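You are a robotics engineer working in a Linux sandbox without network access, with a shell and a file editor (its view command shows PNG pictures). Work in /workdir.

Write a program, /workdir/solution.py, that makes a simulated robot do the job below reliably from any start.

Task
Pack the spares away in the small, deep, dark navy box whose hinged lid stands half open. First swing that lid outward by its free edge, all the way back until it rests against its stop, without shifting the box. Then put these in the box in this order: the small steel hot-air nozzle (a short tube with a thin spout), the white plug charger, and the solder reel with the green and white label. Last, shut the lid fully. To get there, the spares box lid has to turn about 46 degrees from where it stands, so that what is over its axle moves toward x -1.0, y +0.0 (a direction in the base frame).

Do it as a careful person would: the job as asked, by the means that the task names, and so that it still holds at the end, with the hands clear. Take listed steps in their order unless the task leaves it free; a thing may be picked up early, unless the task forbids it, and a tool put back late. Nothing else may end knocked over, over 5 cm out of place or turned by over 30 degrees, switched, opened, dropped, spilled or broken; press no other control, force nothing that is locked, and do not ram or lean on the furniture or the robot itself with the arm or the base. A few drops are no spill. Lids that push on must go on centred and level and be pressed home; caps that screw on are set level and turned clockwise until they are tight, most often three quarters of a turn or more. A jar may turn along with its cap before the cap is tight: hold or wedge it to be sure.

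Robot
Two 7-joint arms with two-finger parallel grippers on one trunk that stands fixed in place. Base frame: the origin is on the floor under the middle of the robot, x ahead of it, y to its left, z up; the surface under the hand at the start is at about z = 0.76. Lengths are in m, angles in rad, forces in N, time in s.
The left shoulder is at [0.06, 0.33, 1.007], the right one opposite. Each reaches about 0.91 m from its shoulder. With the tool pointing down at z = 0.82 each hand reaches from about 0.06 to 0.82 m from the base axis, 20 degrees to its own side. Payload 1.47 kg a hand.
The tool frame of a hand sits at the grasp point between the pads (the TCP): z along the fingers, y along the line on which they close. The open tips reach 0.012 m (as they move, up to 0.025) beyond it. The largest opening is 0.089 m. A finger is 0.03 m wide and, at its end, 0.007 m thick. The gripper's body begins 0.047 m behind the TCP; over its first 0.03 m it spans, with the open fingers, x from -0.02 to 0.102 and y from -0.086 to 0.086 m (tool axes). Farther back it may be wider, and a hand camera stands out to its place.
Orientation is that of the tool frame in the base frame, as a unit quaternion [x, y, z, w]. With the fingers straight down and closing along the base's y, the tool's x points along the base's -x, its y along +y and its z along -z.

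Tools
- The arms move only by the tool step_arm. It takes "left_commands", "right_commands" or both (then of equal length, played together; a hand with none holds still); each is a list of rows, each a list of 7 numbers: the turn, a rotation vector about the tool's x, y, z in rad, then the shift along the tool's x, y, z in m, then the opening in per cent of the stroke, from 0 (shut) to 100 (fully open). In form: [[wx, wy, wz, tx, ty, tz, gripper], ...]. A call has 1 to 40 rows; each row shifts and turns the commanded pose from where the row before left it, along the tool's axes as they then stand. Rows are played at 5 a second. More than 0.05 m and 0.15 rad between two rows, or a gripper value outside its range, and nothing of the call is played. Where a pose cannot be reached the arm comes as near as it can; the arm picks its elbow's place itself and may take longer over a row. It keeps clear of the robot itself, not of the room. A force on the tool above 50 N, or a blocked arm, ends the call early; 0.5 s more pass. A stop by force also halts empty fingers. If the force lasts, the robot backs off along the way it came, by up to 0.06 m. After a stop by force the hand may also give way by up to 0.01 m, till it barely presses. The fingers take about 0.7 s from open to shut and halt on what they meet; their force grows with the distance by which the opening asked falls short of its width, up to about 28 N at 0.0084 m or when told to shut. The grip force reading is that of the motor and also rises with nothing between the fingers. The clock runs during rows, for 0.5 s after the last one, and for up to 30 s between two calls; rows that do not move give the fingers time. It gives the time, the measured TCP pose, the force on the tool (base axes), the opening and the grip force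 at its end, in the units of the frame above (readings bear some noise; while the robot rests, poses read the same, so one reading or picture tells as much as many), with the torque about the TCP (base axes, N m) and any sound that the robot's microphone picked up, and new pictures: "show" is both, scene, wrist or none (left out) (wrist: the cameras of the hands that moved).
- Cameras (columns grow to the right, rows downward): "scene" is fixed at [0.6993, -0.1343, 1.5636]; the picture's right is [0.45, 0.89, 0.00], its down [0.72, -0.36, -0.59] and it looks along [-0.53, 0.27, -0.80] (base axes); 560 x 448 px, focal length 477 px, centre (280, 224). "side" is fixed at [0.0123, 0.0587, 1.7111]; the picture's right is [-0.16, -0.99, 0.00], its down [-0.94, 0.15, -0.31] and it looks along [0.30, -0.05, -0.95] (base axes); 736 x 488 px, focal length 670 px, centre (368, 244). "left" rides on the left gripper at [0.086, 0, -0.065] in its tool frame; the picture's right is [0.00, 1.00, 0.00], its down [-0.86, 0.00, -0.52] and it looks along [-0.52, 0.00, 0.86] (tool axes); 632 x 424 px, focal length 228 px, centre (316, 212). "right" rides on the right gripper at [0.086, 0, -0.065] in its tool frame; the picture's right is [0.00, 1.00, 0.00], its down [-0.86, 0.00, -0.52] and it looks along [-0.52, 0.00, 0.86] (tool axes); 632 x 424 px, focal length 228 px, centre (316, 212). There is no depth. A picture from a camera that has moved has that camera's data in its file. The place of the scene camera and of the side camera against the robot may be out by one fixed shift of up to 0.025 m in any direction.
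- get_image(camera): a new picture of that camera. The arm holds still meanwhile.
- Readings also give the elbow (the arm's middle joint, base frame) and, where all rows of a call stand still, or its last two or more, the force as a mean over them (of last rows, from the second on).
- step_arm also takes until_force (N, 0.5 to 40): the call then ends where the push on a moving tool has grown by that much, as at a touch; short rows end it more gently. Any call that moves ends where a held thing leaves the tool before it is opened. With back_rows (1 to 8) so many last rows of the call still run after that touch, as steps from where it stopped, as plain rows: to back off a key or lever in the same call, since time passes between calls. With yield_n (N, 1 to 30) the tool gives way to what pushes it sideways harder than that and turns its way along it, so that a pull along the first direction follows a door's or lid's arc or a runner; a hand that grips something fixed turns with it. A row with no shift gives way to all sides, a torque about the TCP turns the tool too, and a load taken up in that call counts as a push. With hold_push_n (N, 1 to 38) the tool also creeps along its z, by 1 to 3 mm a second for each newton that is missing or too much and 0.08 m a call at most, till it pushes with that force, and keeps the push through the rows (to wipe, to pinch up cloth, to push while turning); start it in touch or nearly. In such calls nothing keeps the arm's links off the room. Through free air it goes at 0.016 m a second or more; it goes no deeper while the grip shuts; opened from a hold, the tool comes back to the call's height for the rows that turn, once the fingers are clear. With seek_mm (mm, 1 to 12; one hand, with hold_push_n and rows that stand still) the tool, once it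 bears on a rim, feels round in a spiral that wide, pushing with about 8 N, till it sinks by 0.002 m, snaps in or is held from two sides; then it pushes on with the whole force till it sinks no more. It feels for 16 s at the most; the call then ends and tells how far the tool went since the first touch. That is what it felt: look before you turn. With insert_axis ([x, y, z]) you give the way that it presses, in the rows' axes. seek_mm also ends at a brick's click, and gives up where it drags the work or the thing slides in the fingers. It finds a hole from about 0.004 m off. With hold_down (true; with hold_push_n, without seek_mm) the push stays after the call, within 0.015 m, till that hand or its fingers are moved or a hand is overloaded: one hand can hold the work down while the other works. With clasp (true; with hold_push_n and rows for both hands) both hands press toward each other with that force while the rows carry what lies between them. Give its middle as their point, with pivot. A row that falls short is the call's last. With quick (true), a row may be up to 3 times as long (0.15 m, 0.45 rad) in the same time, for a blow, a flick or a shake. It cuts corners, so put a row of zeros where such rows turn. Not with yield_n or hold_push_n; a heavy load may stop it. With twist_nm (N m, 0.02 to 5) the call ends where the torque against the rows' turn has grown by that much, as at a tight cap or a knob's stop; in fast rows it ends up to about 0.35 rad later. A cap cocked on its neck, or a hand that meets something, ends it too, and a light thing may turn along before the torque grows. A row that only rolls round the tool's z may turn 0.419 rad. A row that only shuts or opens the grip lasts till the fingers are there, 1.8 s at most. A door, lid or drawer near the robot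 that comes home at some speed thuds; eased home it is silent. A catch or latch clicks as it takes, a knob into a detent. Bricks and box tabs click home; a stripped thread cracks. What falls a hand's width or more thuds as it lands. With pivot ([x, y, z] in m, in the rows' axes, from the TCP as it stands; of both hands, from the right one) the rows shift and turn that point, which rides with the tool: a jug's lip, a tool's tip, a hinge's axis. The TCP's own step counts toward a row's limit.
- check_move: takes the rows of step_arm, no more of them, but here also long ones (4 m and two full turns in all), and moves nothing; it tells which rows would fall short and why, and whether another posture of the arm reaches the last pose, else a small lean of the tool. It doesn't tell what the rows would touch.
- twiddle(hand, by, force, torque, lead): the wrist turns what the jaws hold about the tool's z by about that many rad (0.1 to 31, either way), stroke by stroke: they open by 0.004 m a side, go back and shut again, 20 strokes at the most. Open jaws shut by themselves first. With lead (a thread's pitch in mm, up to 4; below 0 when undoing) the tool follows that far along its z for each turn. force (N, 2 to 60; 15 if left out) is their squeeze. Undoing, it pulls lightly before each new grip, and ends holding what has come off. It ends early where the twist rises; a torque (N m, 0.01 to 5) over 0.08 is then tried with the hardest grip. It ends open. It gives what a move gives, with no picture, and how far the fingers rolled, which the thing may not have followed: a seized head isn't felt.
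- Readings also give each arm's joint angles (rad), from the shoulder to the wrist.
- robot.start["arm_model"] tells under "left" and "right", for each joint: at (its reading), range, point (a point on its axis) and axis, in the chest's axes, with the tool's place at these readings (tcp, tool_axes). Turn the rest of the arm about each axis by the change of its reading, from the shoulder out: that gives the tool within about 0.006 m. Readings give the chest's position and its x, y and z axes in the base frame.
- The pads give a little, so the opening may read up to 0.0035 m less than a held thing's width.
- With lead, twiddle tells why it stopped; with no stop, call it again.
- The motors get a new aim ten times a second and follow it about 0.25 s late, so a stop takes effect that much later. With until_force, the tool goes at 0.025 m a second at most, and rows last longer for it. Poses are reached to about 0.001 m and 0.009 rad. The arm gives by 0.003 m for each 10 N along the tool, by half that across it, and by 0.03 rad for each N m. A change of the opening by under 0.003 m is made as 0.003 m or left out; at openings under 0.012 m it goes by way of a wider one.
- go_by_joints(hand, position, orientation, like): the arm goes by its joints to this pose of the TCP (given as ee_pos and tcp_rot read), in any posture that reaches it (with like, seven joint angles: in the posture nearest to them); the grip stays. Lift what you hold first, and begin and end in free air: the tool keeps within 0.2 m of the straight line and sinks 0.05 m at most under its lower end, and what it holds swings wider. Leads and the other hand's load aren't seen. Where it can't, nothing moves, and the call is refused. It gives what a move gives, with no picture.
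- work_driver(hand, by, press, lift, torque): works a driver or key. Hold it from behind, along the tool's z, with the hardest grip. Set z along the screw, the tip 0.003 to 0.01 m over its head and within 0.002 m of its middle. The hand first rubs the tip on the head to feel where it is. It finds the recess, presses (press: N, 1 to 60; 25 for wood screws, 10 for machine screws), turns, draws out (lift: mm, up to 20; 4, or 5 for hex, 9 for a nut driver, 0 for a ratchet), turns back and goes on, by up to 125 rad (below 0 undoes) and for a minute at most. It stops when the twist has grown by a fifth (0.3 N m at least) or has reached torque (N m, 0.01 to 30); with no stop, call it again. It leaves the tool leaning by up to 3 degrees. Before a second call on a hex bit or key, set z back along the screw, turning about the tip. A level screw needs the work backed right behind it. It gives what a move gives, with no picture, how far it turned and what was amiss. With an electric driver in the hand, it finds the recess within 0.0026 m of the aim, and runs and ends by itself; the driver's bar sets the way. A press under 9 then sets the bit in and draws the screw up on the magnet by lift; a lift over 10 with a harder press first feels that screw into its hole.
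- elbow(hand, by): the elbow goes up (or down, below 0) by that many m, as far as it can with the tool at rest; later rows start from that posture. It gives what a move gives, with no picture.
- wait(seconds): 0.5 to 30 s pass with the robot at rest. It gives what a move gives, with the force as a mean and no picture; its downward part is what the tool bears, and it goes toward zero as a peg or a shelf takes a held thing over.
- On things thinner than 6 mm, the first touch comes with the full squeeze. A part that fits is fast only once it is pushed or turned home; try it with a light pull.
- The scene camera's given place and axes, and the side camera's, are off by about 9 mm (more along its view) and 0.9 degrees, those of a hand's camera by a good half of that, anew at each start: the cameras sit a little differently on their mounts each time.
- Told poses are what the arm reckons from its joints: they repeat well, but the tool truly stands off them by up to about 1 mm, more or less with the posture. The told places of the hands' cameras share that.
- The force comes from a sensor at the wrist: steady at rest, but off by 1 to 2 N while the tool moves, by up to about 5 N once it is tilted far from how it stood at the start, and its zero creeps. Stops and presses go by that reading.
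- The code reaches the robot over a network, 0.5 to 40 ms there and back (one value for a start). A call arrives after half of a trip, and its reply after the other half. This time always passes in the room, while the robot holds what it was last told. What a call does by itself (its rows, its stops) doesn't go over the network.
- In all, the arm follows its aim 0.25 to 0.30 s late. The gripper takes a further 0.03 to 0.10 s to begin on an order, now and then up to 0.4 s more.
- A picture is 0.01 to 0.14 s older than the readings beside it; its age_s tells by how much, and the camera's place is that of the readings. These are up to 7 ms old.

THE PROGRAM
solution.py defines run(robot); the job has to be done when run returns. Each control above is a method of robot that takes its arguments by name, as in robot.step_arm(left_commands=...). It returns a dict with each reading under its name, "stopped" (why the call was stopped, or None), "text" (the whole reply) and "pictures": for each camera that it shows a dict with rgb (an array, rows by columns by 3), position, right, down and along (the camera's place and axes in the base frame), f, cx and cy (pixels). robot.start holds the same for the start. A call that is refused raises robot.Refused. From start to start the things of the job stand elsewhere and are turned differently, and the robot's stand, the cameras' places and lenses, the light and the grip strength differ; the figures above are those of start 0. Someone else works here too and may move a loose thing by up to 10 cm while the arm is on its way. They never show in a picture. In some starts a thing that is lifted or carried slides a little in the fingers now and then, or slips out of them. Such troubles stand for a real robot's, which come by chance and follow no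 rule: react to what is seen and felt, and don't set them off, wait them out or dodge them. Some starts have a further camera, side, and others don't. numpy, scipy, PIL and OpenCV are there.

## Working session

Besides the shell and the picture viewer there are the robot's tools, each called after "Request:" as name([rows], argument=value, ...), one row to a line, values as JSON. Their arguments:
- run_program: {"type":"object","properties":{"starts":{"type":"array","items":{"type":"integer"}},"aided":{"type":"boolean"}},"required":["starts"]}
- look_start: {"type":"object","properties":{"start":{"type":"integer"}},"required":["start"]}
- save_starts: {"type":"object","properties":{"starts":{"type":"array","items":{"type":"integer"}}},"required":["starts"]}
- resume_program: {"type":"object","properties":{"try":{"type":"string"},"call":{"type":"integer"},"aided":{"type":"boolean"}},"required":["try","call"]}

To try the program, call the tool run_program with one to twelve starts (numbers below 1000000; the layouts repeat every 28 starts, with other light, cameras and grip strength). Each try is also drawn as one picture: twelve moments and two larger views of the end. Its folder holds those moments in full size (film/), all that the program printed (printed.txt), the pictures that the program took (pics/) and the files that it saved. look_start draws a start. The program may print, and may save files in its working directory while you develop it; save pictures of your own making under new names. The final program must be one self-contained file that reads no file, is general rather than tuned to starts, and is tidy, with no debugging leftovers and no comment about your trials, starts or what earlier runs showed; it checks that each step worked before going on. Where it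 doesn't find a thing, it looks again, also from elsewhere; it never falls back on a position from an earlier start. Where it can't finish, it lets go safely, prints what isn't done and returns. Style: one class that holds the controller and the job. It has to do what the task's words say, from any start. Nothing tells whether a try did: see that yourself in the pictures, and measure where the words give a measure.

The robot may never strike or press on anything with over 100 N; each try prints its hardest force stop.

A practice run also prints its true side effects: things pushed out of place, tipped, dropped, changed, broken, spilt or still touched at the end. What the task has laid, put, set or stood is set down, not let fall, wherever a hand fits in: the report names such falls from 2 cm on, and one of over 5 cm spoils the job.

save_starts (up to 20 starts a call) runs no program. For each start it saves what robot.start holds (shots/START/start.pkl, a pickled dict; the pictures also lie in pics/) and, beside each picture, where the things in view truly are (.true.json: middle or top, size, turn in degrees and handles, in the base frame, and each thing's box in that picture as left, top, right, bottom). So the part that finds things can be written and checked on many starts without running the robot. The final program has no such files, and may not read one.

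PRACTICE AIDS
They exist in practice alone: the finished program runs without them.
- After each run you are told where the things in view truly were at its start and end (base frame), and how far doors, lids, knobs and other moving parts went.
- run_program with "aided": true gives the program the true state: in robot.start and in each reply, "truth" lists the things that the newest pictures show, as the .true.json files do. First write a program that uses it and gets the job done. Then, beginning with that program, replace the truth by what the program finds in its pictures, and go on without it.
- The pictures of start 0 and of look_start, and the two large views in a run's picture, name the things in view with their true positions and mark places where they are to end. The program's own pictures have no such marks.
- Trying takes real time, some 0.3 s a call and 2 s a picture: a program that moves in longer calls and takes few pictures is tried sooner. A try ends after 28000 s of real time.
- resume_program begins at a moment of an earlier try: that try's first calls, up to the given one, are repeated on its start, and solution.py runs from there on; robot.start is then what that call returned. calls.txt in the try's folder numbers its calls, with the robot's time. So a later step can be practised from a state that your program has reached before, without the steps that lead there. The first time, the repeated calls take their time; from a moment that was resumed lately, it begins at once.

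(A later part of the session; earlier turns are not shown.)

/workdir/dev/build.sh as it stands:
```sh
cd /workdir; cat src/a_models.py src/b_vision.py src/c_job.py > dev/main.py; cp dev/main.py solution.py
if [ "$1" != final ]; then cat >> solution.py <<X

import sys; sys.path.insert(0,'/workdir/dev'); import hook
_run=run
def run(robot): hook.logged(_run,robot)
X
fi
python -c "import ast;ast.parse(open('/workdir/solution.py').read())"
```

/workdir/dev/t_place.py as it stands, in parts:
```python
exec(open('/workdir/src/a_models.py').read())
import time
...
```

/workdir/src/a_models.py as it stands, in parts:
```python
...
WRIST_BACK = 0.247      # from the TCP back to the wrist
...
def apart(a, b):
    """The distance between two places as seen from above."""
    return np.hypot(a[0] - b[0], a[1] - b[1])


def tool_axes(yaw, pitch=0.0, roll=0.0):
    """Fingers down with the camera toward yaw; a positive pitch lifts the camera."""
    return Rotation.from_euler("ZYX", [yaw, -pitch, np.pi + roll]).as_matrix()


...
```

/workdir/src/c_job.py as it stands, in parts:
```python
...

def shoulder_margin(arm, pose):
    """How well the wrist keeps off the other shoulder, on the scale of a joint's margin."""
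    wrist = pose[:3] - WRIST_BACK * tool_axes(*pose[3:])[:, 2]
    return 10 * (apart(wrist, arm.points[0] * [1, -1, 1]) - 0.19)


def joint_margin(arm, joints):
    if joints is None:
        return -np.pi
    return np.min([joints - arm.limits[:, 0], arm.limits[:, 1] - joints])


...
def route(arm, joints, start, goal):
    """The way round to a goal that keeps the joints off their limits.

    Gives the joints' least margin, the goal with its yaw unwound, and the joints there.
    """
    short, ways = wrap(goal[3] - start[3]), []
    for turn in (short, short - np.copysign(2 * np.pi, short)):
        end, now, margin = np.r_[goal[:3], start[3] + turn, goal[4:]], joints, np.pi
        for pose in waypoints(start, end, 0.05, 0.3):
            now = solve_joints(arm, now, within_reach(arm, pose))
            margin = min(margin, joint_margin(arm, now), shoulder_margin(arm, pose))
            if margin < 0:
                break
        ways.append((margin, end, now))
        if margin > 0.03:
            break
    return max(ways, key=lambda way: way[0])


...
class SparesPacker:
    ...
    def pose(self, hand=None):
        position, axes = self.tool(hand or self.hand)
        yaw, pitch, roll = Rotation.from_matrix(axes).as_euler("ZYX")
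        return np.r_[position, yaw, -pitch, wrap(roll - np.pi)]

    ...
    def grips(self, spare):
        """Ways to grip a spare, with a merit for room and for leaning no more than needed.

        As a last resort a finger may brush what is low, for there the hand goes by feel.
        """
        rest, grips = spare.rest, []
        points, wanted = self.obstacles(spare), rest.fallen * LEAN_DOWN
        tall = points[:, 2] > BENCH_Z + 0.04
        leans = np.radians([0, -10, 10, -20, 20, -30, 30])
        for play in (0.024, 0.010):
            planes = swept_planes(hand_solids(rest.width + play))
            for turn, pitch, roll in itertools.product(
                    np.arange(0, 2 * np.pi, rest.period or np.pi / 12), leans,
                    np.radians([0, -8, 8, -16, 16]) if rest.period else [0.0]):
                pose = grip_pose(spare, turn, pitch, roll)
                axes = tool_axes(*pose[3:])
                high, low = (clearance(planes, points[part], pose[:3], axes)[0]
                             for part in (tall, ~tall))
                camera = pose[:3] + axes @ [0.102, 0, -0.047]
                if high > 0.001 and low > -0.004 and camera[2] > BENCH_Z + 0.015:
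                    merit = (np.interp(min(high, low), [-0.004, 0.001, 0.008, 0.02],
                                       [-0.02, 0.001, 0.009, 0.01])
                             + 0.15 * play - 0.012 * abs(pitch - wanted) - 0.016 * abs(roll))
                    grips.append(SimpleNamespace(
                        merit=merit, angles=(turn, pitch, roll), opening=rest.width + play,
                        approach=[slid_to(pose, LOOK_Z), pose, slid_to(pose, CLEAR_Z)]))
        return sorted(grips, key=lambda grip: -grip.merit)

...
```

```bash
cd /workdir; grep -n "ATTEMPTS\|WRIST_BACK\|EASY_REACH\|^LOOK_Z\|^CLEAR_Z" src/a_models.py; grep -n "def tool_axes" -A6 src/a_models.py; grep -n "def apart" -A4 src/a_models.py;  grep -n "def hand_solids" -A16 src/a_models.py
cat src/a_models.py > solution.py; cat >> solution.py <<'E'

import re
def run(robot):
    s = robot.start
    def probe(hand, base, toward, z, rel):
        pos = np.array(s[hand + "_ee_pos"]); axes = Rotation.from_quat(s[hand + "_tcp_rot"]).as_matrix()
        d = np.array([np.cos(toward), np.sin(toward)])
        yaw = toward + rel
        rs = np.r_[0.32, np.arange(0.32, 0.115, -0.01)]
        rows = []
        for i, r in enumerate(rs):
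            p = np.r_[base + r * d, z if i else 1.0]; T = tool_axes(yaw)
            rows.append(np.r_[Rotation.from_matrix(axes.T @ T).as_rotvec(), axes.T @ (p - pos), 35].tolist())
            pos, axes = p, T
        out = robot.check_move(**{hand + "_commands": rows})
        m = re.search(r"row (\d+): ([^;)]*)", out["text"])
        if not m:
            return "ok " + out["text"][:0]
        return "%.2f %s" % (rs[int(m.group(1)) - 1], m.group(2)[-14:])
    base = np.array([0.06, 0.33])
    for hand in ("right", "left"):
        for toward in (-0.5,):
            for z in (0.80, 0.90, 1.0):
                print(hand, toward, z, "|".join("%d:%s" % (a, probe(hand, base, toward, z, np.radians(a))) for a in range(-180, 180, 45)))
E
```

```text
23:EASY_REACH = 0.637      # from shoulder to wrist, with the elbow still well bent
24:WRIST_BACK = 0.247      # from the TCP back to the wrist
31:CLEAR_Z = 0.96          # from here on the hand goes by a planned line
32:LOOK_Z = 1.03           # above all things
40:ATTEMPTS = 10
70:def tool_axes(yaw, pitch=0.0, roll=0.0):
71-    """Fingers down with the camera toward yaw; a positive pitch lifts the camera."""
72-    return Rotation.from_euler("ZYX", [yaw, -pitch, np.pi + roll]).as_matrix()
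73-
74-
75-def grid(area, cell, z):
76-    x, y = np.meshgrid(np.arange(*area[:2], cell), np.arange(*area[2:], cell), indexing="ij")
65:def apart(a, b):
66-    """The distance between two places as seen from above."""
67-    return np.hypot(a[0] - b[0], a[1] - b[1])
68-
69-
230:def hand_solids(gap):
231-    """Fingers, links, body, rear block, camera, flange and wrist in the tool frame."""
232-    def across(profile, half):
233-        return np.array([(x, s * y, z) for y, z in profile for x in (-half, half) for s in (1, -1)])
234-
235-    profile = finger_profile(gap)
236-    return [across(profile[:4], 0.015), across(profile[3:5], 0.012), across(profile[4:], 0.007),
237-            oblong(-0.018, 0.018, 0.053, -0.047, 0), oblong(-0.056, 0, 0.016, -0.078, 0),
238-            oblong(0, 0.102, 0.025, -0.047, 0), circle(0.04, -0.075), circle(0.11, -0.19)[::2]]
239-
240-
241-def finger_solids(gap):
242-    """Each finger and its links on their own, as they stand in the hand camera's way."""
243-    profile = finger_profile(gap)
244-    root = (gap / 2, profile[3, 1])
245-    return [np.array([(x, s * y, z) for y, z in part for x in (-0.016, 0.016)])
246-            for part in ([*profile[:4], root], [*profile[3:], root, (0.01, -0.06)])
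```

Request:
resume_program(try="032_start66", call=41)

```text
start 66: the program ran to its end; ended at 63 s after 48 calls; force stops 0; side effects: none; picture: runs/035_start66/film.png
truly, at the start (base frame, m): spares box lid middle [0.376, -0.051, 0.877], turned to 53.8 degrees (shut 0.0, open 100.0); spare hot-air nozzle middle [0.242, 0.233, 0.777], turned 8.0 degrees; navy spares box middle [0.381, -0.029, 0.797], turned 167.0 degrees; plug charger middle [0.508, 0.211, 0.772], turned -48.0 degrees; solder reel middle [0.373, -0.181, 0.772], turned 170.0 degrees; soldering station plug middle [0.59, -0.242, 0.91], turned 0.0 degrees; soldering station cord middle [0.571, -0.279, 0.795]
truly, at the end (base frame, m): spares box lid middle [0.367, -0.09, 0.884], turned to 100.0 degrees (shut 0.0, open 100.0); spare hot-air nozzle middle [0.242, 0.233, 0.777], turned 8.0 degrees; navy spares box middle [0.381, -0.029, 0.797], turned 167.0 degrees; plug charger middle [0.508, 0.211, 0.772], turned -48.0 degrees; solder reel middle [0.373, -0.181, 0.772], turned 170.0 degrees; orange keypad flex middle [0.586, 0.159, 0.753], turned 162.0 degrees; opened phone housing middle [0.59, 0.18, 0.753], turned 170.0 degrees
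truly, parts that move: spares box lid turns from 0 (shut) to 100 (open) degrees: 53.8 at the start, 53.8 to 100 on the way, 100 at the end
right -0.5 0.8 -180:0.16  the other arm|-135:0.15  the other arm|-90:0.15  the other arm|-45:0.32 t the shoulder|0:0.32 t the shoulder|45:0.14  the other arm|90:0.14  the other arm|135:0.16  the other arm
right -0.5 0.9 -180:0.21  the other arm|-135:0.20  the other arm|-90:0.16  the other arm|-45:0.32 t the shoulder|0:0.32 t the shoulder|45:0.16  the other arm|90:0.15  the other arm|135:0.16  the other arm
right -0.5 1.0 -180:0.15  the other arm|-135:0.18  the other arm|-90:0.14  the other arm|-45:0.32 t the shoulder|0:0.32 t the shoulder|45:0.12  the other arm|90:0.14  the other arm|135:0.16  the other arm
left -0.5 0.8 -180:0.32  the other arm|-135:0.32  the other arm|-90:0.32  the other arm|-45:0.32  the other arm|0:0.32  the other arm|45:0.32  the other arm|90:0.32  the other arm|135:0.32  the other arm
left -0.5 0.9 -180:0.32  the other arm|-135:0.32  the other arm|-90:0.32  the other arm|-45:0.32  the other arm|0:0.32  the other arm|45:0.32  the other arm|90:0.32  the other arm|135:0.32  the other arm
left -0.5 1.0 -180:0.32  the other arm|-135:0.32  the other arm|-90:0.32  the other arm|-45:0.32  the other arm|0:0.32  the other arm|45:0.32  the other arm|90:0.32  the other arm|135:0.32  the other arm
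```

```bash
cd /workdir; sh dev/build.sh final; md5sum solution.py
```

```text
dfaf8649a126003649f0ad20bdc013f3  solution.py
```

```bash
cd /workdir; cat src/a_models.py > solution.py; cat >> solution.py <<'E'

import re
def run(robot):
    s = robot.start
    def probe(hand, base, toward, z, rel):
        pos = np.array(s[hand + "_ee_pos"]); axes = Rotation.from_quat(s[hand + "_tcp_rot"]).as_matrix()
        d = np.array([np.cos(toward), np.sin(toward)])
        yaw = toward + rel
        rs = np.r_[0.30, np.arange(0.30, 0.115, -0.01)]
        rows = []
        for i, r in enumerate(rs):
            p = np.r_[base + r * d, z if i else 1.0]; T = tool_axes(yaw)
            rows.append(np.r_[Rotation.from_matrix(axes.T @ T).as_rotvec(), axes.T @ (p - pos), 35].tolist())
            pos, axes = p, T
        out = robot.check_move(**{hand + "_commands": rows})
        m = re.search(r"row (\d+): ([^;)]*)", out["text"])
        if not m:
            return "ok " + out["text"][:0]
        return "%.2f %s" % (rs[int(m.group(1)) - 1], m.group(2)[-10:])
    base = np.array([0.06, 0.33])
    for hand in ("left",):
        for toward in (-0.7, -0.2):
            for z in (0.80, 0.90, 1.0):
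                print(hand, toward, z, "|".join("%d:%s" % (a, probe(hand, base, toward, z, np.radians(a))) for a in (-170,-135,-90,0,90,135,170)))
E
cat dev/t_plan.py | head -50
```

```text
from main import *
from geo import shot,truth
import time
NAME={'nozzle':'spare hot-air nozzle','charger':'plug charger','reel':'solder reel'}
def setup(s):
    T=truth(s); P=SparesPacker(SimpleNamespace(start=shot(s))); b=T['navy spares box']
    P.box=np.array([*b['centre'][:2],np.radians(b['yaw']-90),LID_STOP])
    for n in RESTS:
        t=T[NAME[n]]; h=np.radians(t['yaw']); c=np.array([*t['centre'][:2],.76])-(n=='charger')*.009*direction(h)
        P.spares[n]=SimpleNamespace(name=n,rest=RESTS[n][0],position=c,heading=h)
    return P
if __name__=='__main__':
  for s in range(28):
    P=setup(s); o='%d'%s; t=time.time()
    for n in RESTS:
        sp=P.spares[n]
        try:
            hand,poses,g,_=P.plan_pick(sp,P.slots); sl=poses[-1]; H=held_solids(sp,*g.angles[:2]); room=[r for r,p in P.slots(sp,H) if abs(p[3]-sl[3])<1e-6]
            o+=' | %s p%.0f r%.0f o%.0f > y%.0f %.1f'%(hand[0],*np.degrees(g.angles[1:]),(g.opening-sp.rest.width)*1e3,np.degrees(sl[3]-P.box[2]),room[0]*1e3)
            m=sl[:3]+tool_axes(sl[3])@H[0].mean(0); sp.position=np.r_[m[:2],FLOOR_Z]; sp.heading=sl[3]-g.angles[0]; P.packed[n]=sp.position
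        except RuntimeError as e: o+=' | %s FAIL'%(n); P.packed[n]=np.r_[P.box[:2],0]
    print(o,'%.0fs'%(time.time()-t))
```

Request:
resume_program(try="032_start66", call=47)

```text
start 66: the program ran to its end; ended at 73 s after 42 calls; force stops 0; side effects: none; picture: runs/036_start66/film.png
truly, at the start (base frame, m): spares box lid middle [0.376, -0.051, 0.877], turned to 53.8 degrees (shut 0.0, open 100.0); spare hot-air nozzle middle [0.242, 0.233, 0.777], turned 8.0 degrees; navy spares box middle [0.381, -0.029, 0.797], turned 167.0 degrees; plug charger middle [0.508, 0.211, 0.772], turned -48.0 degrees; solder reel middle [0.373, -0.181, 0.772], turned 170.0 degrees; soldering station plug middle [0.59, -0.242, 0.91], turned 0.0 degrees; soldering station cord middle [0.571, -0.279, 0.795]
truly, at the end (base frame, m): spares box lid middle [0.367, -0.09, 0.884], turned to 100.0 degrees (shut 0.0, open 100.0); spare hot-air nozzle middle [0.242, 0.233, 0.777], turned 8.0 degrees; navy spares box middle [0.381, -0.029, 0.797], turned 167.0 degrees; plug charger middle [0.508, 0.211, 0.772], turned -48.0 degrees; solder reel middle [0.373, -0.181, 0.772], turned 170.0 degrees; soldering station middle [0.566, -0.405, 0.802], turned 90.0 degrees; soldering station plug middle [0.59, -0.242, 0.91], turned 0.0 degrees; brass wool tip cleaner middle [0.55, -0.505, 0.778], turned 90.0 degrees; iron power switch middle [0.626, -0.369, 0.812], turned to -12.0 degrees (shut -12.0, open 12.0); iron temperature knob middle [0.628, -0.429, 0.792], turned to 0.0 degrees (shut 0.0, open 270.0); soldering station cord middle [0.571, -0.279, 0.795]; orange keypad flex middle [0.586, 0.159, 0.753], turned 162.0 degrees; opened phone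 housing middle [0.59, 0.18, 0.753], turned 170.0 degrees
truly, parts that move: spares box lid turns from 0 (shut) to 100 (open) degrees: 53.8 at the start, 53.8 to 100 on the way, 100 at the end; iron power switch turns from -12 (shut) to 12 (open) degrees: -12 at the start, -12 to -12 on the way, -12 at the end; iron temperature knob turns from 0 (shut) to 270 (open) degrees: 0 at the start, 0 to 0 on the way, 0 at the end
left -0.7 0.8 -170:0.21 bot's body|-135:0.16 e shoulder|-90:0.16 e shoulder|0:0.16 e shoulder|90:0.16 e shoulder|135:0.17 e shoulder|170:0.19 bot's body
left -0.7 0.9 -170:0.17 bot's body|-135:0.12 bot's body|-90:0.14 bot's body|0:0.12 bot's body|90:0.14 bot's body|135:0.12 bot's body|170:0.17 bot's body
left -0.7 1.0 -170:ok |-135:ok |-90:0.13 bot's body|0:ok |90:0.13 bot's body|135:ok |170:ok 
left -0.2 0.8 -170:0.16 bot's body|-135:0.16 e shoulder|-90:0.16 e shoulder|0:0.16 e shoulder|90:0.16 e shoulder|135:0.17 e shoulder|170:0.16 bot's body
left -0.2 0.9 -170:0.16 bot's body|-135:0.12 bot's body|-90:0.14 bot's body|0:0.12 bot's body|90:0.14 bot's body|135:0.12 bot's body|170:0.17 bot's body
left -0.2 1.0 -170:ok |-135:ok |-90:0.13 bot's body|0:ok |90:0.12 bot's body|135:ok |170:ok
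```

```bash
cd /workdir; sh dev/build.sh final; md5sum solution.py
```

```text
dfaf8649a126003649f0ad20bdc013f3  solution.py
```

```bash
cd /workdir; sed -n 15,42p src/a_models.py; cd dev; (time python t_plan.py > /tmp/plan_before.txt) 2>&1 | grep real; cd ..; python - <<'E'
p='/workdir/src/c_job.py'; s=open(p).read()
old=s[s.index('def shoulder_margin'):s.index('def joint_margin')]
new='''def shoulder_margin(arm, pose):
    """How well wrist and camera keep off the shoulders, on the scale of a joint's margin."""
    axes, own, other = tool_axes(*pose[3:]), arm.points[0], arm.points[0] * [1, -1, 1]
    wrist, camera = pose[:3] - WRIST_BACK * axes[:, 2], pose[:3] + axes @ CAMERA_EDGE
    return 10 * min(apart(wrist, other) - 0.19, apart(camera, other) - 0.14,
                    apart(camera, own) - 0.12)


'''
s=s.replace(old,new)
a='camera = pose[:3] + axes @ [0.102, 0, -0.047]'
assert a in s
s=s.replace(a,'camera = pose[:3] + axes @ CAMERA_EDGE')
a='    return max(ways, key=lambda way: way[0])\n'
assert a in s
s=s.replace(a,'    return max(ways, key=lambda way: max(way[0], 0))\n')
open(p,'w').write(s)
p='/workdir/src/a_models.py'; s=open(p).read()
a='WRIST_BACK = 0.247      # from the TCP back to the wrist\n'
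assert a in s
s=s.replace(a,a+'CAMERA_EDGE = (0.102, 0, -0.047)  # the hand\'s outermost point, in the tool frame\n')
open(p,'w').write(s)
E
sh dev/build.sh final; cd dev; python t_plan.py > /tmp/plan_after.txt; diff /tmp/plan_before.txt /tmp/plan_after.txt | grep -c '^>' ; diff <(sed 's/ [0-9]*s$//' /tmp/plan_before.txt) <(sed 's/ [0-9]*s$//' /tmp/plan_after.txt); grep -c FAIL /tmp/plan_after.txt
```

```text
from scipy.optimize import least_squares
from scipy.spatial import ConvexHull
from scipy.spatial.transform import Rotation

SIDE = {"left": 1, "right": -1}
UP = np.array([0.0, 0.0, 1.0])
STROKE = 0.089
STRAIGHT_ELBOW = 0.4    # the least bend to leave in an elbow
EASY_REACH = 0.637      # from shoulder to wrist, with the elbow still well bent
WRIST_BACK = 0.247      # from the TCP back to the wrist

BENCH_Z = 0.76
TABLE_Z = 0.748         # the lower top next to the bench
BENCH_AREA = (0.14, 0.88, -0.42, 0.38)
FLOOR_Z = BENCH_Z + 0.004
RIM_Z = BENCH_Z + 0.074
CLEAR_Z = 0.96          # from here on the hand goes by a planned line
LOOK_Z = 1.03           # above all things

INNER_HALF = np.array([0.047, 0.0525])
LID_THICKNESS = 0.0065
TAB_RADIUS = 0.108
LID_STOP = np.radians(100)
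LID_GUESSES = np.radians([3, 30, 54, 78, 100])

ATTEMPTS = 10
SURE = 0.65             # the score from which a spare counts as recognised
RELEASE = 0.0045        # how far the jaws open to let go
real	1m41.251s
10
11c11
< 10 | r p0 r0 o24 > y-90 5.8 | l p0 r0 o24 > y-40 4.1 | r p0 r0 o24 > y-30 7.6
---
> 10 | r p-10 r0 o24 > y-90 5.9 | l p0 r0 o24 > y-40 4.1 | r p0 r0 o24 > y-30 7.6
0
```

```bash
cd /workdir; md5sum solution.py; cp solution.py bak/solution_037.py; cp -r src bak/src_037; awk 'length>100' solution.py | wc -l
```

```text
2d199305bb313fc5f1397566d39b0528  solution.py
0
```

Request:
run_program(starts=[69,70,71,72,73,74,75,76,77,78,79,94], aided=false)

```text
start 69: the program ran to its end; ended at 420 s after 243 calls; force stops 0; side effects: none; picture: runs/037_start69/film.png
truly, at the start (base frame, m): spares box lid middle [0.617, 0.042, 0.877], turned to 53.8 degrees (shut 0.0, open 100.0); spare hot-air nozzle middle [0.494, 0.21, 0.777], turned -105.0 degrees; navy spares box middle [0.634, 0.027, 0.797], turned 49.0 degrees; plug charger middle [0.701, 0.228, 0.772], turned 39.0 degrees; solder reel middle [0.701, -0.204, 0.772], turned 103.0 degrees
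truly, at the end (base frame, m): spares box lid middle [0.636, 0.029, 0.838], turned to -0.0 degrees (shut 0.0, open 100.0); spare hot-air nozzle middle [0.669, 0.047, 0.781], turned 63.0 degrees; navy spares box middle [0.635, 0.029, 0.797], turned 49.0 degrees; plug charger middle [0.624, 0.028, 0.776], turned 179.0 degrees; solder reel middle [0.634, 0.028, 0.8], turned -131.0 degrees
truly, parts that move: spares box lid turns from 0 (shut) to 100 (open) degrees: 53.8 at the start, -0 to 100 on the way, -0 at the end; tool case lid turns from 0 (shut) to 105 (open) degrees: -0 at the start, -0 to -0 on the way, -0 at the end; iron power switch turns from -12 (shut) to 12 (open) degrees: -12 at the start, -12 to -12 on the way, -12 at the end; iron temperature knob turns from 0 (shut) to 270 (open) degrees: 0 at the start, 0 to 0 on the way, 0 at the end; side cutters arm turns from 0 (shut) to 26 (open) degrees: -0 at the start, -0 to -0 on the way, -0 at the end
Done: find the box
Done: open the lid
Done: pack the nozzle
Setback (pack the charger): the charger slipped out of the fingers
Setback (pack the charger): the box seemed to have moved
Done: pack the charger
Setback (pack the reel): the reel slipped out of the fingers
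Done: pack the reel
Done: shut the lid

start 70: the program ran to its end; ended at 247 s after 143 calls; force stops 0; side effects: none; picture: runs/037_start70/film.png
truly, at the start (base frame, m): spares box lid middle [0.466, -0.089, 0.877], turned to 53.8 degrees (shut 0.0, open 100.0); spare hot-air nozzle middle [0.383, 0.148, 0.777], turned -113.0 degrees; navy spares box middle [0.462, -0.067, 0.797], turned -170.0 degrees; plug charger middle [0.558, 0.083, 0.772], turned -81.0 degrees; solder reel middle [0.402, -0.172, 0.772], turned -119.0 degrees; soldering station plug middle [0.64, -0.292, 0.91], turned 0.0 degrees
truly, at the end (base frame, m): spares box lid middle [0.464, -0.065, 0.838], turned to -0.0 degrees (shut 0.0, open 100.0); spare hot-air nozzle middle [0.426, -0.057, 0.781], turned 45.0 degrees; navy spares box middle [0.464, -0.066, 0.797], turned -170.0 degrees; plug charger middle [0.474, -0.072, 0.776], turned -39.0 degrees; solder reel middle [0.466, -0.068, 0.8], turned -168.0 degrees; soldering station plug middle [0.64, -0.292, 0.91], turned 0.0 degrees; soldering station middle [0.616, -0.455, 0.802], turned 90.0 degrees; brass wool tip cleaner middle [0.6, -0.555, 0.778], turned 90.0 degrees
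truly, parts that move: spares box lid turns from 0 (shut) to 100 (open) degrees: 53.8 at the start, -0 to 100 on the way, -0 at the end; tool case lid turns from 0 (shut) to 105 (open) degrees: -0 at the start, -0 to -0 on the way, -0 at the end; iron power switch turns from -12 (shut) to 12 (open) degrees: -12 at the start, -12 to -12 on the way, -12 at the end; iron temperature knob turns from 0 (shut) to 270 (open) degrees: 0 at the start, 0 to 0 on the way, 0 at the end
Done: find the box
Done: open the lid
Done: pack the nozzle
Done: pack the charger
Done: pack the reel
Done: shut the lid

start 71: the program ran to its end; ended at 256 s after 145 calls; force stops 0; side effects: none; picture: runs/037_start71/film.png
truly, at the start (base frame, m): spares box lid middle [0.384, -0.024, 0.877], turned to 53.8 degrees (shut 0.0, open 100.0); spare hot-air nozzle middle [0.328, 0.075, 0.777], turned 109.0 degrees; navy spares box middle [0.404, -0.035, 0.797], turned 61.0 degrees; plug charger middle [0.305, 0.148, 0.772], turned -103.0 degrees; solder reel middle [0.294, -0.011, 0.772], turned 93.0 degrees; soldering station plug middle [0.54, -0.292, 0.91], turned 0.0 degrees; soldering station cord middle [0.521, -0.329, 0.795]; soldering station middle [0.516, -0.455, 0.802], turned 90.0 degrees; black hard rubber block middle [0.64, -0.376, 0.764], turned 102.0 degrees; orange keypad flex middle [0.536, 0.108, 0.753], turned 162.0 degrees; tool case lid middle [0.756, -0.153, 0.778], turned to -0.0 degrees (shut 0.0, open 105.0); opened phone housing middle [0.54, 0.13, 0.753], turned 170.0 degrees
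truly, at the end (base frame, m): spares box lid middle [0.404, -0.035, 0.838], turned to -0.0 degrees (shut 0.0, open 100.0); spare hot-air nozzle middle [0.435, -0.011, 0.781], turned 82.0 degrees; navy spares box middle [0.403, -0.035, 0.797], turned 61.0 degrees; plug charger middle [0.393, -0.038, 0.776], turned -169.0 degrees; solder reel middle [0.402, -0.036, 0.8], turned -57.0 degrees; soldering station middle [0.516, -0.455, 0.802], turned 90.0 degrees; brass wool tip cleaner middle [0.5, -0.555, 0.778], turned 90.0 degrees; soldering station cord middle [0.521, -0.329, 0.795]
truly, parts that move: spares box lid turns from 0 (shut) to 100 (open) degrees: 53.8 at the start, -0 to 100 on the way, -0 at the end; tool case lid turns from 0 (shut) to 105 (open) degrees: -0 at the start, -0 to -0 on the way, -0 at the end; iron power switch turns from -12 (shut) to 12 (open) degrees: -12 at the start, -12 to -12 on the way, -12 at the end
Done: find the box
Done: open the lid
Done: pack the nozzle
Done: pack the charger
Done: pack the reel
Done: shut the lid

start 72: the program ran to its end; ended at 262 s after 147 calls; force stops 0; side effects: none; picture: runs/037_start72/film.png
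truly, at the start (base frame, m): spares box lid middle [0.424, 0.14, 0.877], turned to 53.8 degrees (shut 0.0, open 100.0); spare hot-air nozzle middle [0.297, -0.076, 0.777], turned 155.0 degrees; navy spares box middle [0.43, 0.162, 0.797], turned 164.0 degrees; plug charger middle [0.271, 0.188, 0.772], turned 163.0 degrees; solder reel middle [0.402, -0.131, 0.772], turned 56.0 degrees; soldering station plug middle [0.59, -0.242, 0.91], turned 0.0 degrees; soldering station cord middle [0.571, -0.279, 0.795]; orange keypad flex middle [0.586, 0.158, 0.753], turned 162.0 degrees; opened phone housing middle [0.59, 0.18, 0.753], turned 170.0 degrees
truly, at the end (base frame, m): spares box lid middle [0.431, 0.16, 0.838], turned to -0.0 degrees (shut 0.0, open 100.0); spare hot-air nozzle middle [0.468, 0.163, 0.781], turned -161.0 degrees; navy spares box middle [0.431, 0.16, 0.797], turned 164.0 degrees; plug charger middle [0.429, 0.168, 0.776], turned 34.0 degrees; solder reel middle [0.423, 0.162, 0.8], turned 94.0 degrees; soldering station middle [0.566, -0.405, 0.802], turned 90.0 degrees; soldering station cord middle [0.571, -0.279, 0.795]
truly, parts that move: spares box lid turns from 0 (shut) to 100 (open) degrees: 53.8 at the start, -0 to 100 on the way, -0 at the end; tool case lid turns from 0 (shut) to 105 (open) degrees: -0 at the start, -0 to -0 on the way, -0 at the end; iron power switch turns from -12 (shut) to 12 (open) degrees: -12 at the start, -12 to -12 on the way, -12 at the end; side cutters arm turns from 0 (shut) to 26 (open) degrees: -0 at the start, -0 to -0 on the way, -0 at the end; iron temperature knob turns from 0 (shut) to 270 (open) degrees: 0 at the start, 0 to 0 on the way, 0 at the end
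Done: find the box
Done: open the lid
Done: pack the nozzle
Done: pack the charger
Done: pack the reel
Done: shut the lid

start 73: the program ran to its end; ended at 252 s after 146 calls; force stops 0; side effects: none; picture: runs/037_start73/film.png
truly, at the start (base frame, m): spares box lid middle [0.384, -0.048, 0.877], turned to 53.8 degrees (shut 0.0, open 100.0); spare hot-air nozzle middle [0.29, 0.12, 0.777], turned -126.0 degrees; navy spares box middle [0.373, -0.028, 0.797], turned -150.0 degrees; plug charger middle [0.457, 0.167, 0.772], turned 101.0 degrees; solder reel middle [0.382, -0.169, 0.772], turned -96.0 degrees; soldering station plug middle [0.59, -0.242, 0.91], turned 0.0 degrees; orange keypad flex middle [0.586, 0.158, 0.753], turned 162.0 degrees; opened phone housing middle [0.59, 0.18, 0.753], turned 170.0 degrees
truly, at the end (base frame, m): spares box lid middle [0.374, -0.026, 0.838], turned to -0.0 degrees (shut 0.0, open 100.0); spare hot-air nozzle middle [0.398, 0.004, 0.781], turned -142.0 degrees; navy spares box middle [0.374, -0.027, 0.797], turned -150.0 degrees; plug charger middle [0.372, -0.036, 0.776], turned -100.0 degrees; solder reel middle [0.374, -0.027, 0.8], turned 25.0 degrees; soldering station middle [0.566, -0.405, 0.802], turned 90.0 degrees; brass wool tip cleaner middle [0.55, -0.505, 0.778], turned 90.0 degrees; soldering station cord middle [0.571, -0.279, 0.795]
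truly, parts that move: spares box lid turns from 0 (shut) to 100 (open) degrees: 53.8 at the start, -0 to 100 on the way, -0 at the end; tool case lid turns from 0 (shut) to 105 (open) degrees: -0 at the start, -0 to -0 on the way, -0 at the end; iron power switch turns from -12 (shut) to 12 (open) degrees: -12 at the start, -12 to -12 on the way, -12 at the end; side cutters arm turns from 0 (shut) to 26 (open) degrees: -0 at the start, -0 to -0 on the way, -0 at the end
Done: find the box
Done: open the lid
Done: pack the nozzle
Done: pack the charger
Done: pack the reel
Done: shut the lid

start 74: the program ran to its end; ended at 243 s after 143 calls; force stops 0; side effects: none; picture: runs/037_start74/film.png
truly, at the start (base frame, m): spares box lid middle [0.395, -0.015, 0.877], turned to 53.8 degrees (shut 0.0, open 100.0); spare hot-air nozzle middle [0.498, 0.006, 0.777], turned -155.0 degrees; navy spares box middle [0.38, 0.002, 0.797], turned -137.0 degrees; plug charger middle [0.268, 0.214, 0.772], turned -167.0 degrees; solder reel middle [0.484, -0.197, 0.772], turned -62.0 degrees; soldering station plug middle [0.59, -0.242, 0.91], turned 0.0 degrees; soldering station cord middle [0.571, -0.279, 0.795]; orange keypad flex middle [0.586, 0.158, 0.753], turned 162.0 degrees; opened phone housing middle [0.59, 0.18, 0.753], turned 170.0 degrees; soldering station middle [0.566, -0.405, 0.802], turned 90.0 degrees
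truly, at the end (base frame, m): spares box lid middle [0.381, 0.005, 0.838], turned to -0.0 degrees (shut 0.0, open 100.0); spare hot-air nozzle middle [0.397, 0.037, 0.781], turned 111.0 degrees; navy spares box middle [0.382, 0.004, 0.797], turned -138.0 degrees; plug charger middle [0.382, -0.009, 0.776], turned -88.0 degrees; solder reel middle [0.379, 0.001, 0.8], turned -80.0 degrees; soldering station middle [0.566, -0.405, 0.802], turned 90.0 degrees; soldering station plug middle [0.59, -0.242, 0.91], turned 0.0 degrees; brass wool tip cleaner middle [0.55, -0.505, 0.778], turned 90.0 degrees; iron temperature knob middle [0.628, -0.429, 0.792], turned to 0.0 degrees (shut 0.0, open 270.0); soldering station cord middle [0.571, -0.279, 0.795]
truly, parts that move: spares box lid turns from 0 (shut) to 100 (open) degrees: 53.8 at the start, -0 to 99.9 on the way, -0 at the end; iron temperature knob turns from 0 (shut) to 270 (open) degrees: 0 at the start, 0 to 0 on the way, 0 at the end; tool case lid turns from 0 (shut) to 105 (open) degrees: -0 at the start, -0 to -0 on the way, -0 at the end; side cutters arm turns from 0 (shut) to 26 (open) degrees: -0 at the start, -0 to -0 on the way, -0 at the end; iron power switch turns from -12 (shut) to 12 (open) degrees: -12 at the start, -12 to -12 on the way, -12 at the end
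Done: find the box
Done: open the lid
Done: pack the nozzle
Done: pack the charger
Done: pack the reel
Done: shut the lid

start 75: the program ran to its end; ended at 287 s after 171 calls; force stops 0; side effects: none; picture: runs/037_start75/film.png
truly, at the start (base frame, m): spares box lid middle [0.368, 0.016, 0.877], turned to 53.8 degrees (shut 0.0, open 100.0); spare hot-air nozzle middle [0.459, 0.01, 0.777], turned -30.0 degrees; navy spares box middle [0.36, -0.005, 0.797], turned -21.0 degrees; plug charger middle [0.211, 0.115, 0.772], turned 174.0 degrees; solder reel middle [0.386, -0.163, 0.772], turned -124.0 degrees; soldering station plug middle [0.54, -0.242, 0.91], turned 0.0 degrees; soldering station cord middle [0.521, -0.279, 0.795]; soldering station middle [0.516, -0.405, 0.802], turned 90.0 degrees; orange keypad flex middle [0.536, 0.159, 0.753], turned 162.0 degrees; opened phone housing middle [0.54, 0.18, 0.753], turned 170.0 degrees
truly, at the end (base frame, m): spares box lid middle [0.362, -0.003, 0.838], turned to -0.0 degrees (shut 0.0, open 100.0); spare hot-air nozzle middle [0.334, -0.023, 0.781], turned -96.0 degrees; navy spares box middle [0.362, -0.002, 0.797], turned -21.0 degrees; plug charger middle [0.378, 0.004, 0.776], turned 29.0 degrees; solder reel middle [0.366, -0.004, 0.8], turned -100.0 degrees; soldering station middle [0.516, -0.405, 0.802], turned 90.0 degrees; soldering station plug middle [0.54, -0.242, 0.91], turned 0.0 degrees; brass wool tip cleaner middle [0.5, -0.505, 0.778], turned 90.0 degrees; soldering station cord middle [0.521, -0.279, 0.795]; soldering iron cord middle [0.567, -0.629, 0.769]
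truly, parts that move: spares box lid turns from 0 (shut) to 100 (open) degrees: 53.8 at the start, -0 to 100 on the way, -0 at the end; tool case lid turns from 0 (shut) to 105 (open) degrees: -0 at the start, -0 to -0 on the way, -0 at the end; iron power switch turns from -12 (shut) to 12 (open) degrees: -12 at the start, -12 to -12 on the way, -12 at the end; side cutters arm turns from 0 (shut) to 26 (open) degrees: -0 at the start, -0 to -0 on the way, -0 at the end; syringe plunger slides from 0 (shut) to 45 (open) mm: 0 at the start, 0 to 0 on the way, 0 at the end
Done: find the box
Done: open the lid
Done: pack the nozzle
Done: pack the charger
Setback (pack the reel): the reel seemed to have moved
Done: pack the reel
Done: shut the lid

start 76: the program ran to its end; ended at 425 s after 249 calls; force stops 0; side effects: none; picture: runs/037_start76/film.png
truly, at the start (base frame, m): spares box lid middle [0.443, -0.087, 0.877], turned to 53.8 degrees (shut 0.0, open 100.0); spare hot-air nozzle middle [0.464, 0.129, 0.777], turned -24.0 degrees; navy spares box middle [0.445, -0.064, 0.797], turned 176.0 degrees; plug charger middle [0.265, 0.109, 0.772], turned -142.0 degrees; solder reel middle [0.275, -0.141, 0.772], turned -173.0 degrees; soldering station plug middle [0.59, -0.292, 0.91], turned 0.0 degrees; soldering station cord middle [0.571, -0.329, 0.795]
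truly, at the end (base frame, m): spares box lid middle [0.446, -0.064, 0.838], turned to -0.0 degrees (shut 0.0, open 100.0); spare hot-air nozzle middle [0.484, -0.053, 0.781], turned 53.0 degrees; navy spares box middle [0.446, -0.064, 0.797], turned 175.0 degrees; plug charger middle [0.443, -0.069, 0.782], turned -95.0 degrees; solder reel middle [0.446, -0.063, 0.812], turned -178.0 degrees; soldering station middle [0.566, -0.455, 0.802], turned 90.0 degrees; brass wool tip cleaner middle [0.55, -0.555, 0.778], turned 90.0 degrees; soldering station cord middle [0.571, -0.329, 0.795]
truly, parts that move: spares box lid turns from 0 (shut) to 100 (open) degrees: 53.8 at the start, -0 to 100 on the way, -0 at the end; tool case lid turns from 0 (shut) to 105 (open) degrees: -0 at the start, -0 to -0 on the way, -0 at the end; iron power switch turns from -12 (shut) to 12 (open) degrees: -12 at the start, -12 to -12 on the way, -12 at the end
Done: find the box
Done: open the lid
Setback (pack the nozzle): the nozzle slipped out of the fingers
Setback (pack the nozzle): the nozzle is not in the box yet
Done: pack the nozzle
Setback (pack the charger): the charger slipped out of the fingers
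Done: pack the charger
Done: pack the reel
Done: shut the lid

start 77: the program ran to its end; ended at 252 s after 146 calls; force stops 0; side effects: none; picture: runs/037_start77/film.png
truly, at the start (base frame, m): spares box lid middle [0.428, 0.042, 0.877], turned to 53.8 degrees (shut 0.0, open 100.0); spare hot-air nozzle middle [0.47, 0.154, 0.777], turned -50.0 degrees; navy spares box middle [0.448, 0.053, 0.797], turned 120.0 degrees; plug charger middle [0.29, -0.12, 0.772], turned 68.0 degrees; solder reel middle [0.453, -0.195, 0.772], turned 94.0 degrees; soldering station plug middle [0.59, -0.292, 0.91], turned 0.0 degrees; soldering station cord middle [0.571, -0.329, 0.795]
truly, at the end (base frame, m): spares box lid middle [0.45, 0.052, 0.838], turned to -0.0 degrees (shut 0.0, open 100.0); spare hot-air nozzle middle [0.479, 0.029, 0.781], turned -21.0 degrees; navy spares box middle [0.449, 0.052, 0.797], turned 120.0 degrees; plug charger middle [0.436, 0.055, 0.776], turned 170.0 degrees; solder reel middle [0.448, 0.053, 0.8], turned 79.0 degrees; soldering station plug middle [0.59, -0.292, 0.91], turned 0.0 degrees; soldering station middle [0.566, -0.455, 0.802], turned 90.0 degrees; brass wool tip cleaner middle [0.55, -0.555, 0.778], turned 90.0 degrees; iron power switch middle [0.626, -0.419, 0.812], turned to -12.0 degrees (shut -12.0, open 12.0); soldering station cord middle [0.571, -0.329, 0.795]; iron temperature knob middle [0.628, -0.479, 0.792], turned to 0.0 degrees (shut 0.0, open 270.0)
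truly, parts that move: spares box lid turns from 0 (shut) to 100 (open) degrees: 53.8 at the start, -0 to 100 on the way, -0 at the end; iron power switch turns from -12 (shut) to 12 (open) degrees: -12 at the start, -12 to -12 on the way, -12 at the end; iron temperature knob turns from 0 (shut) to 270 (open) degrees: 0 at the start, 0 to 0 on the way, 0 at the end; tool case lid turns from 0 (shut) to 105 (open) degrees: -0 at the start, -0 to -0 on the way, -0 at the end; side cutters arm turns from 0 (shut) to 26 (open) degrees: -0 at the start, -0 to -0 on the way, -0 at the end
Done: find the box
Done: open the lid
Done: pack the nozzle
Done: pack the charger
Done: pack the reel
Done: shut the lid

start 78: the program ran to its end; ended at 240 s after 144 calls; force stops 0; side effects: none; picture: runs/037_start78/film.png
truly, at the start (base frame, m): spares box lid middle [0.518, 0.018, 0.877], turned to 53.8 degrees (shut 0.0, open 100.0); spare hot-air nozzle middle [0.436, 0.103, 0.777], turned -112.0 degrees; navy spares box middle [0.506, -0.001, 0.797], turned -32.0 degrees; plug charger middle [0.438, 0.158, 0.772], turned -164.0 degrees; solder reel middle [0.306, 0.08, 0.772], turned -34.0 degrees; soldering station plug middle [0.64, -0.192, 0.91], turned 0.0 degrees; orange keypad flex middle [0.636, 0.209, 0.753], turned 162.0 degrees; opened phone housing middle [0.64, 0.23, 0.753], turned 170.0 degrees; soldering station cord middle [0.621, -0.229, 0.795]
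truly, at the end (base frame, m): spares box lid middle [0.507, -0.003, 0.838], turned to -0.0 degrees (shut 0.0, open 100.0); spare hot-air nozzle middle [0.471, 0.004, 0.781], turned -85.0 degrees; navy spares box middle [0.508, -0.002, 0.797], turned -32.0 degrees; plug charger middle [0.521, -0.001, 0.776], turned 18.0 degrees; solder reel middle [0.511, -0.005, 0.8], turned -22.0 degrees; brass wool tip cleaner middle [0.6, -0.455, 0.778], turned 90.0 degrees; soldering station middle [0.616, -0.355, 0.802], turned 90.0 degrees
truly, parts that move: spares box lid turns from 0 (shut) to 100 (open) degrees: 53.8 at the start, -0 to 100 on the way, -0 at the end; tool case lid turns from 0 (shut) to 105 (open) degrees: -0 at the start, -0 to -0 on the way, -0 at the end; iron power switch turns from -12 (shut) to 12 (open) degrees: -12 at the start, -12 to -12 on the way, -12 at the end; iron temperature knob turns from 0 (shut) to 270 (open) degrees: 0 at the start, 0 to 0 on the way, 0 at the end
Done: find the box
Done: open the lid
Done: pack the nozzle
Done: pack the charger
Done: pack the reel
Done: shut the lid

start 79: the program ran to its end; ended at 256 s after 145 calls; force stops 0; side effects: none; picture: runs/037_start79/film.png
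truly, at the start (base frame, m): spares box lid middle [0.234, 0.031, 0.877], turned to 53.8 degrees (shut 0.0, open 100.0); spare hot-air nozzle middle [0.441, 0.145, 0.777], turned 53.0 degrees; navy spares box middle [0.234, 0.008, 0.797], turned 1.0 degrees; plug charger middle [0.388, 0.201, 0.772], turned -17.0 degrees; solder reel middle [0.44, -0.04, 0.772], turned 161.0 degrees; soldering station plug middle [0.54, -0.192, 0.91], turned 0.0 degrees; soldering station cord middle [0.521, -0.229, 0.795]; orange keypad flex middle [0.536, 0.209, 0.753], turned 162.0 degrees; opened phone housing middle [0.54, 0.23, 0.753], turned 170.0 degrees; soldering station middle [0.516, -0.355, 0.802], turned 90.0 degrees
truly, at the end (base frame, m): spares box lid middle [0.235, 0.01, 0.838], turned to -0.0 degrees (shut 0.0, open 100.0); spare hot-air nozzle middle [0.269, -0.002, 0.781], turned -174.0 degrees; navy spares box middle [0.235, 0.011, 0.797], turned 1.0 degrees; plug charger middle [0.225, 0.021, 0.776], turned 131.0 degrees; solder reel middle [0.232, 0.011, 0.8], turned -170.0 degrees; soldering station middle [0.516, -0.355, 0.802], turned 90.0 degrees; brass wool tip cleaner middle [0.5, -0.455, 0.778], turned 90.0 degrees; soldering station plug middle [0.54, -0.192, 0.91], turned 0.0 degrees; soldering iron middle [0.478, -0.689, 0.793], turned 90.0 degrees; soldering iron cord middle [0.567, -0.579, 0.769]; soldering iron rest middle [0.478, -0.7, 0.781], turned 90.0 degrees; soldering station cord middle [0.521, -0.229, 0.795]
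truly, parts that move: spares box lid turns from 0 (shut) to 100 (open) degrees: 53.8 at the start, -0 to 100 on the way, -0 at the end; tool case lid turns from 0 (shut) to 105 (open) degrees: -0 at the start, -0 to -0 on the way, -0 at the end; side cutters arm turns from 0 (shut) to 26 (open) degrees: -0 at the start, -0 to -0 on the way, -0 at the end; syringe plunger slides from 0 (shut) to 45 (open) mm: 0 at the start, 0 to 0 on the way, 0 at the end; iron power switch turns from -12 (shut) to 12 (open) degrees: -12 at the start, -12 to -12 on the way, -12 at the end
Done: find the box
Done: open the lid
Done: pack the nozzle
Done: pack the charger
Done: pack the reel
Done: shut the lid

start 94: the program ran to its end; ended at 267 s after 145 calls; force stops 0; side effects: none; picture: runs/037_start94/film.png
truly, at the start (base frame, m): spares box lid middle [0.376, -0.051, 0.877], turned to 53.8 degrees (shut 0.0, open 100.0); spare hot-air nozzle middle [0.242, 0.233, 0.777], turned 8.0 degrees; navy spares box middle [0.381, -0.029, 0.797], turned 167.0 degrees; plug charger middle [0.508, 0.211, 0.772], turned -48.0 degrees; solder reel middle [0.373, -0.181, 0.772], turned 170.0 degrees; orange keypad flex middle [0.586, 0.158, 0.753], turned 162.0 degrees; opened phone housing middle [0.59, 0.18, 0.753], turned 170.0 degrees; soldering station plug middle [0.59, -0.242, 0.91], turned 0.0 degrees; soldering station cord middle [0.571, -0.279, 0.795]
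truly, at the end (base frame, m): spares box lid middle [0.382, -0.027, 0.838], turned to -0.0 degrees (shut 0.0, open 100.0); spare hot-air nozzle middle [0.351, -0.004, 0.781], turned 162.0 degrees; navy spares box middle [0.382, -0.028, 0.797], turned 167.0 degrees; plug charger middle [0.387, -0.039, 0.776], turned -74.0 degrees; solder reel middle [0.383, -0.027, 0.8], turned -23.0 degrees; soldering station middle [0.566, -0.405, 0.802], turned 90.0 degrees; soldering station plug middle [0.59, -0.242, 0.91], turned 0.0 degrees; iron power switch middle [0.625, -0.369, 0.812], turned to -12.0 degrees (shut -12.0, open 12.0); soldering station cord middle [0.571, -0.279, 0.795]
truly, parts that move: spares box lid turns from 0 (shut) to 100 (open) degrees: 53.8 at the start, -0 to 100 on the way, -0 at the end; iron power switch turns from -12 (shut) to 12 (open) degrees: -12 at the start, -12 to -12 on the way, -12 at the end; tool case lid turns from 0 (shut) to 105 (open) degrees: -0 at the start, -0 to -0 on the way, -0 at the end; side cutters arm turns from 0 (shut) to 26 (open) degrees: -0 at the start, -0 to -0 on the way, -0 at the end
Done: find the box
Done: open the lid
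Done: pack the nozzle
Done: pack the charger
Done: pack the reel
Done: shut the lid
```

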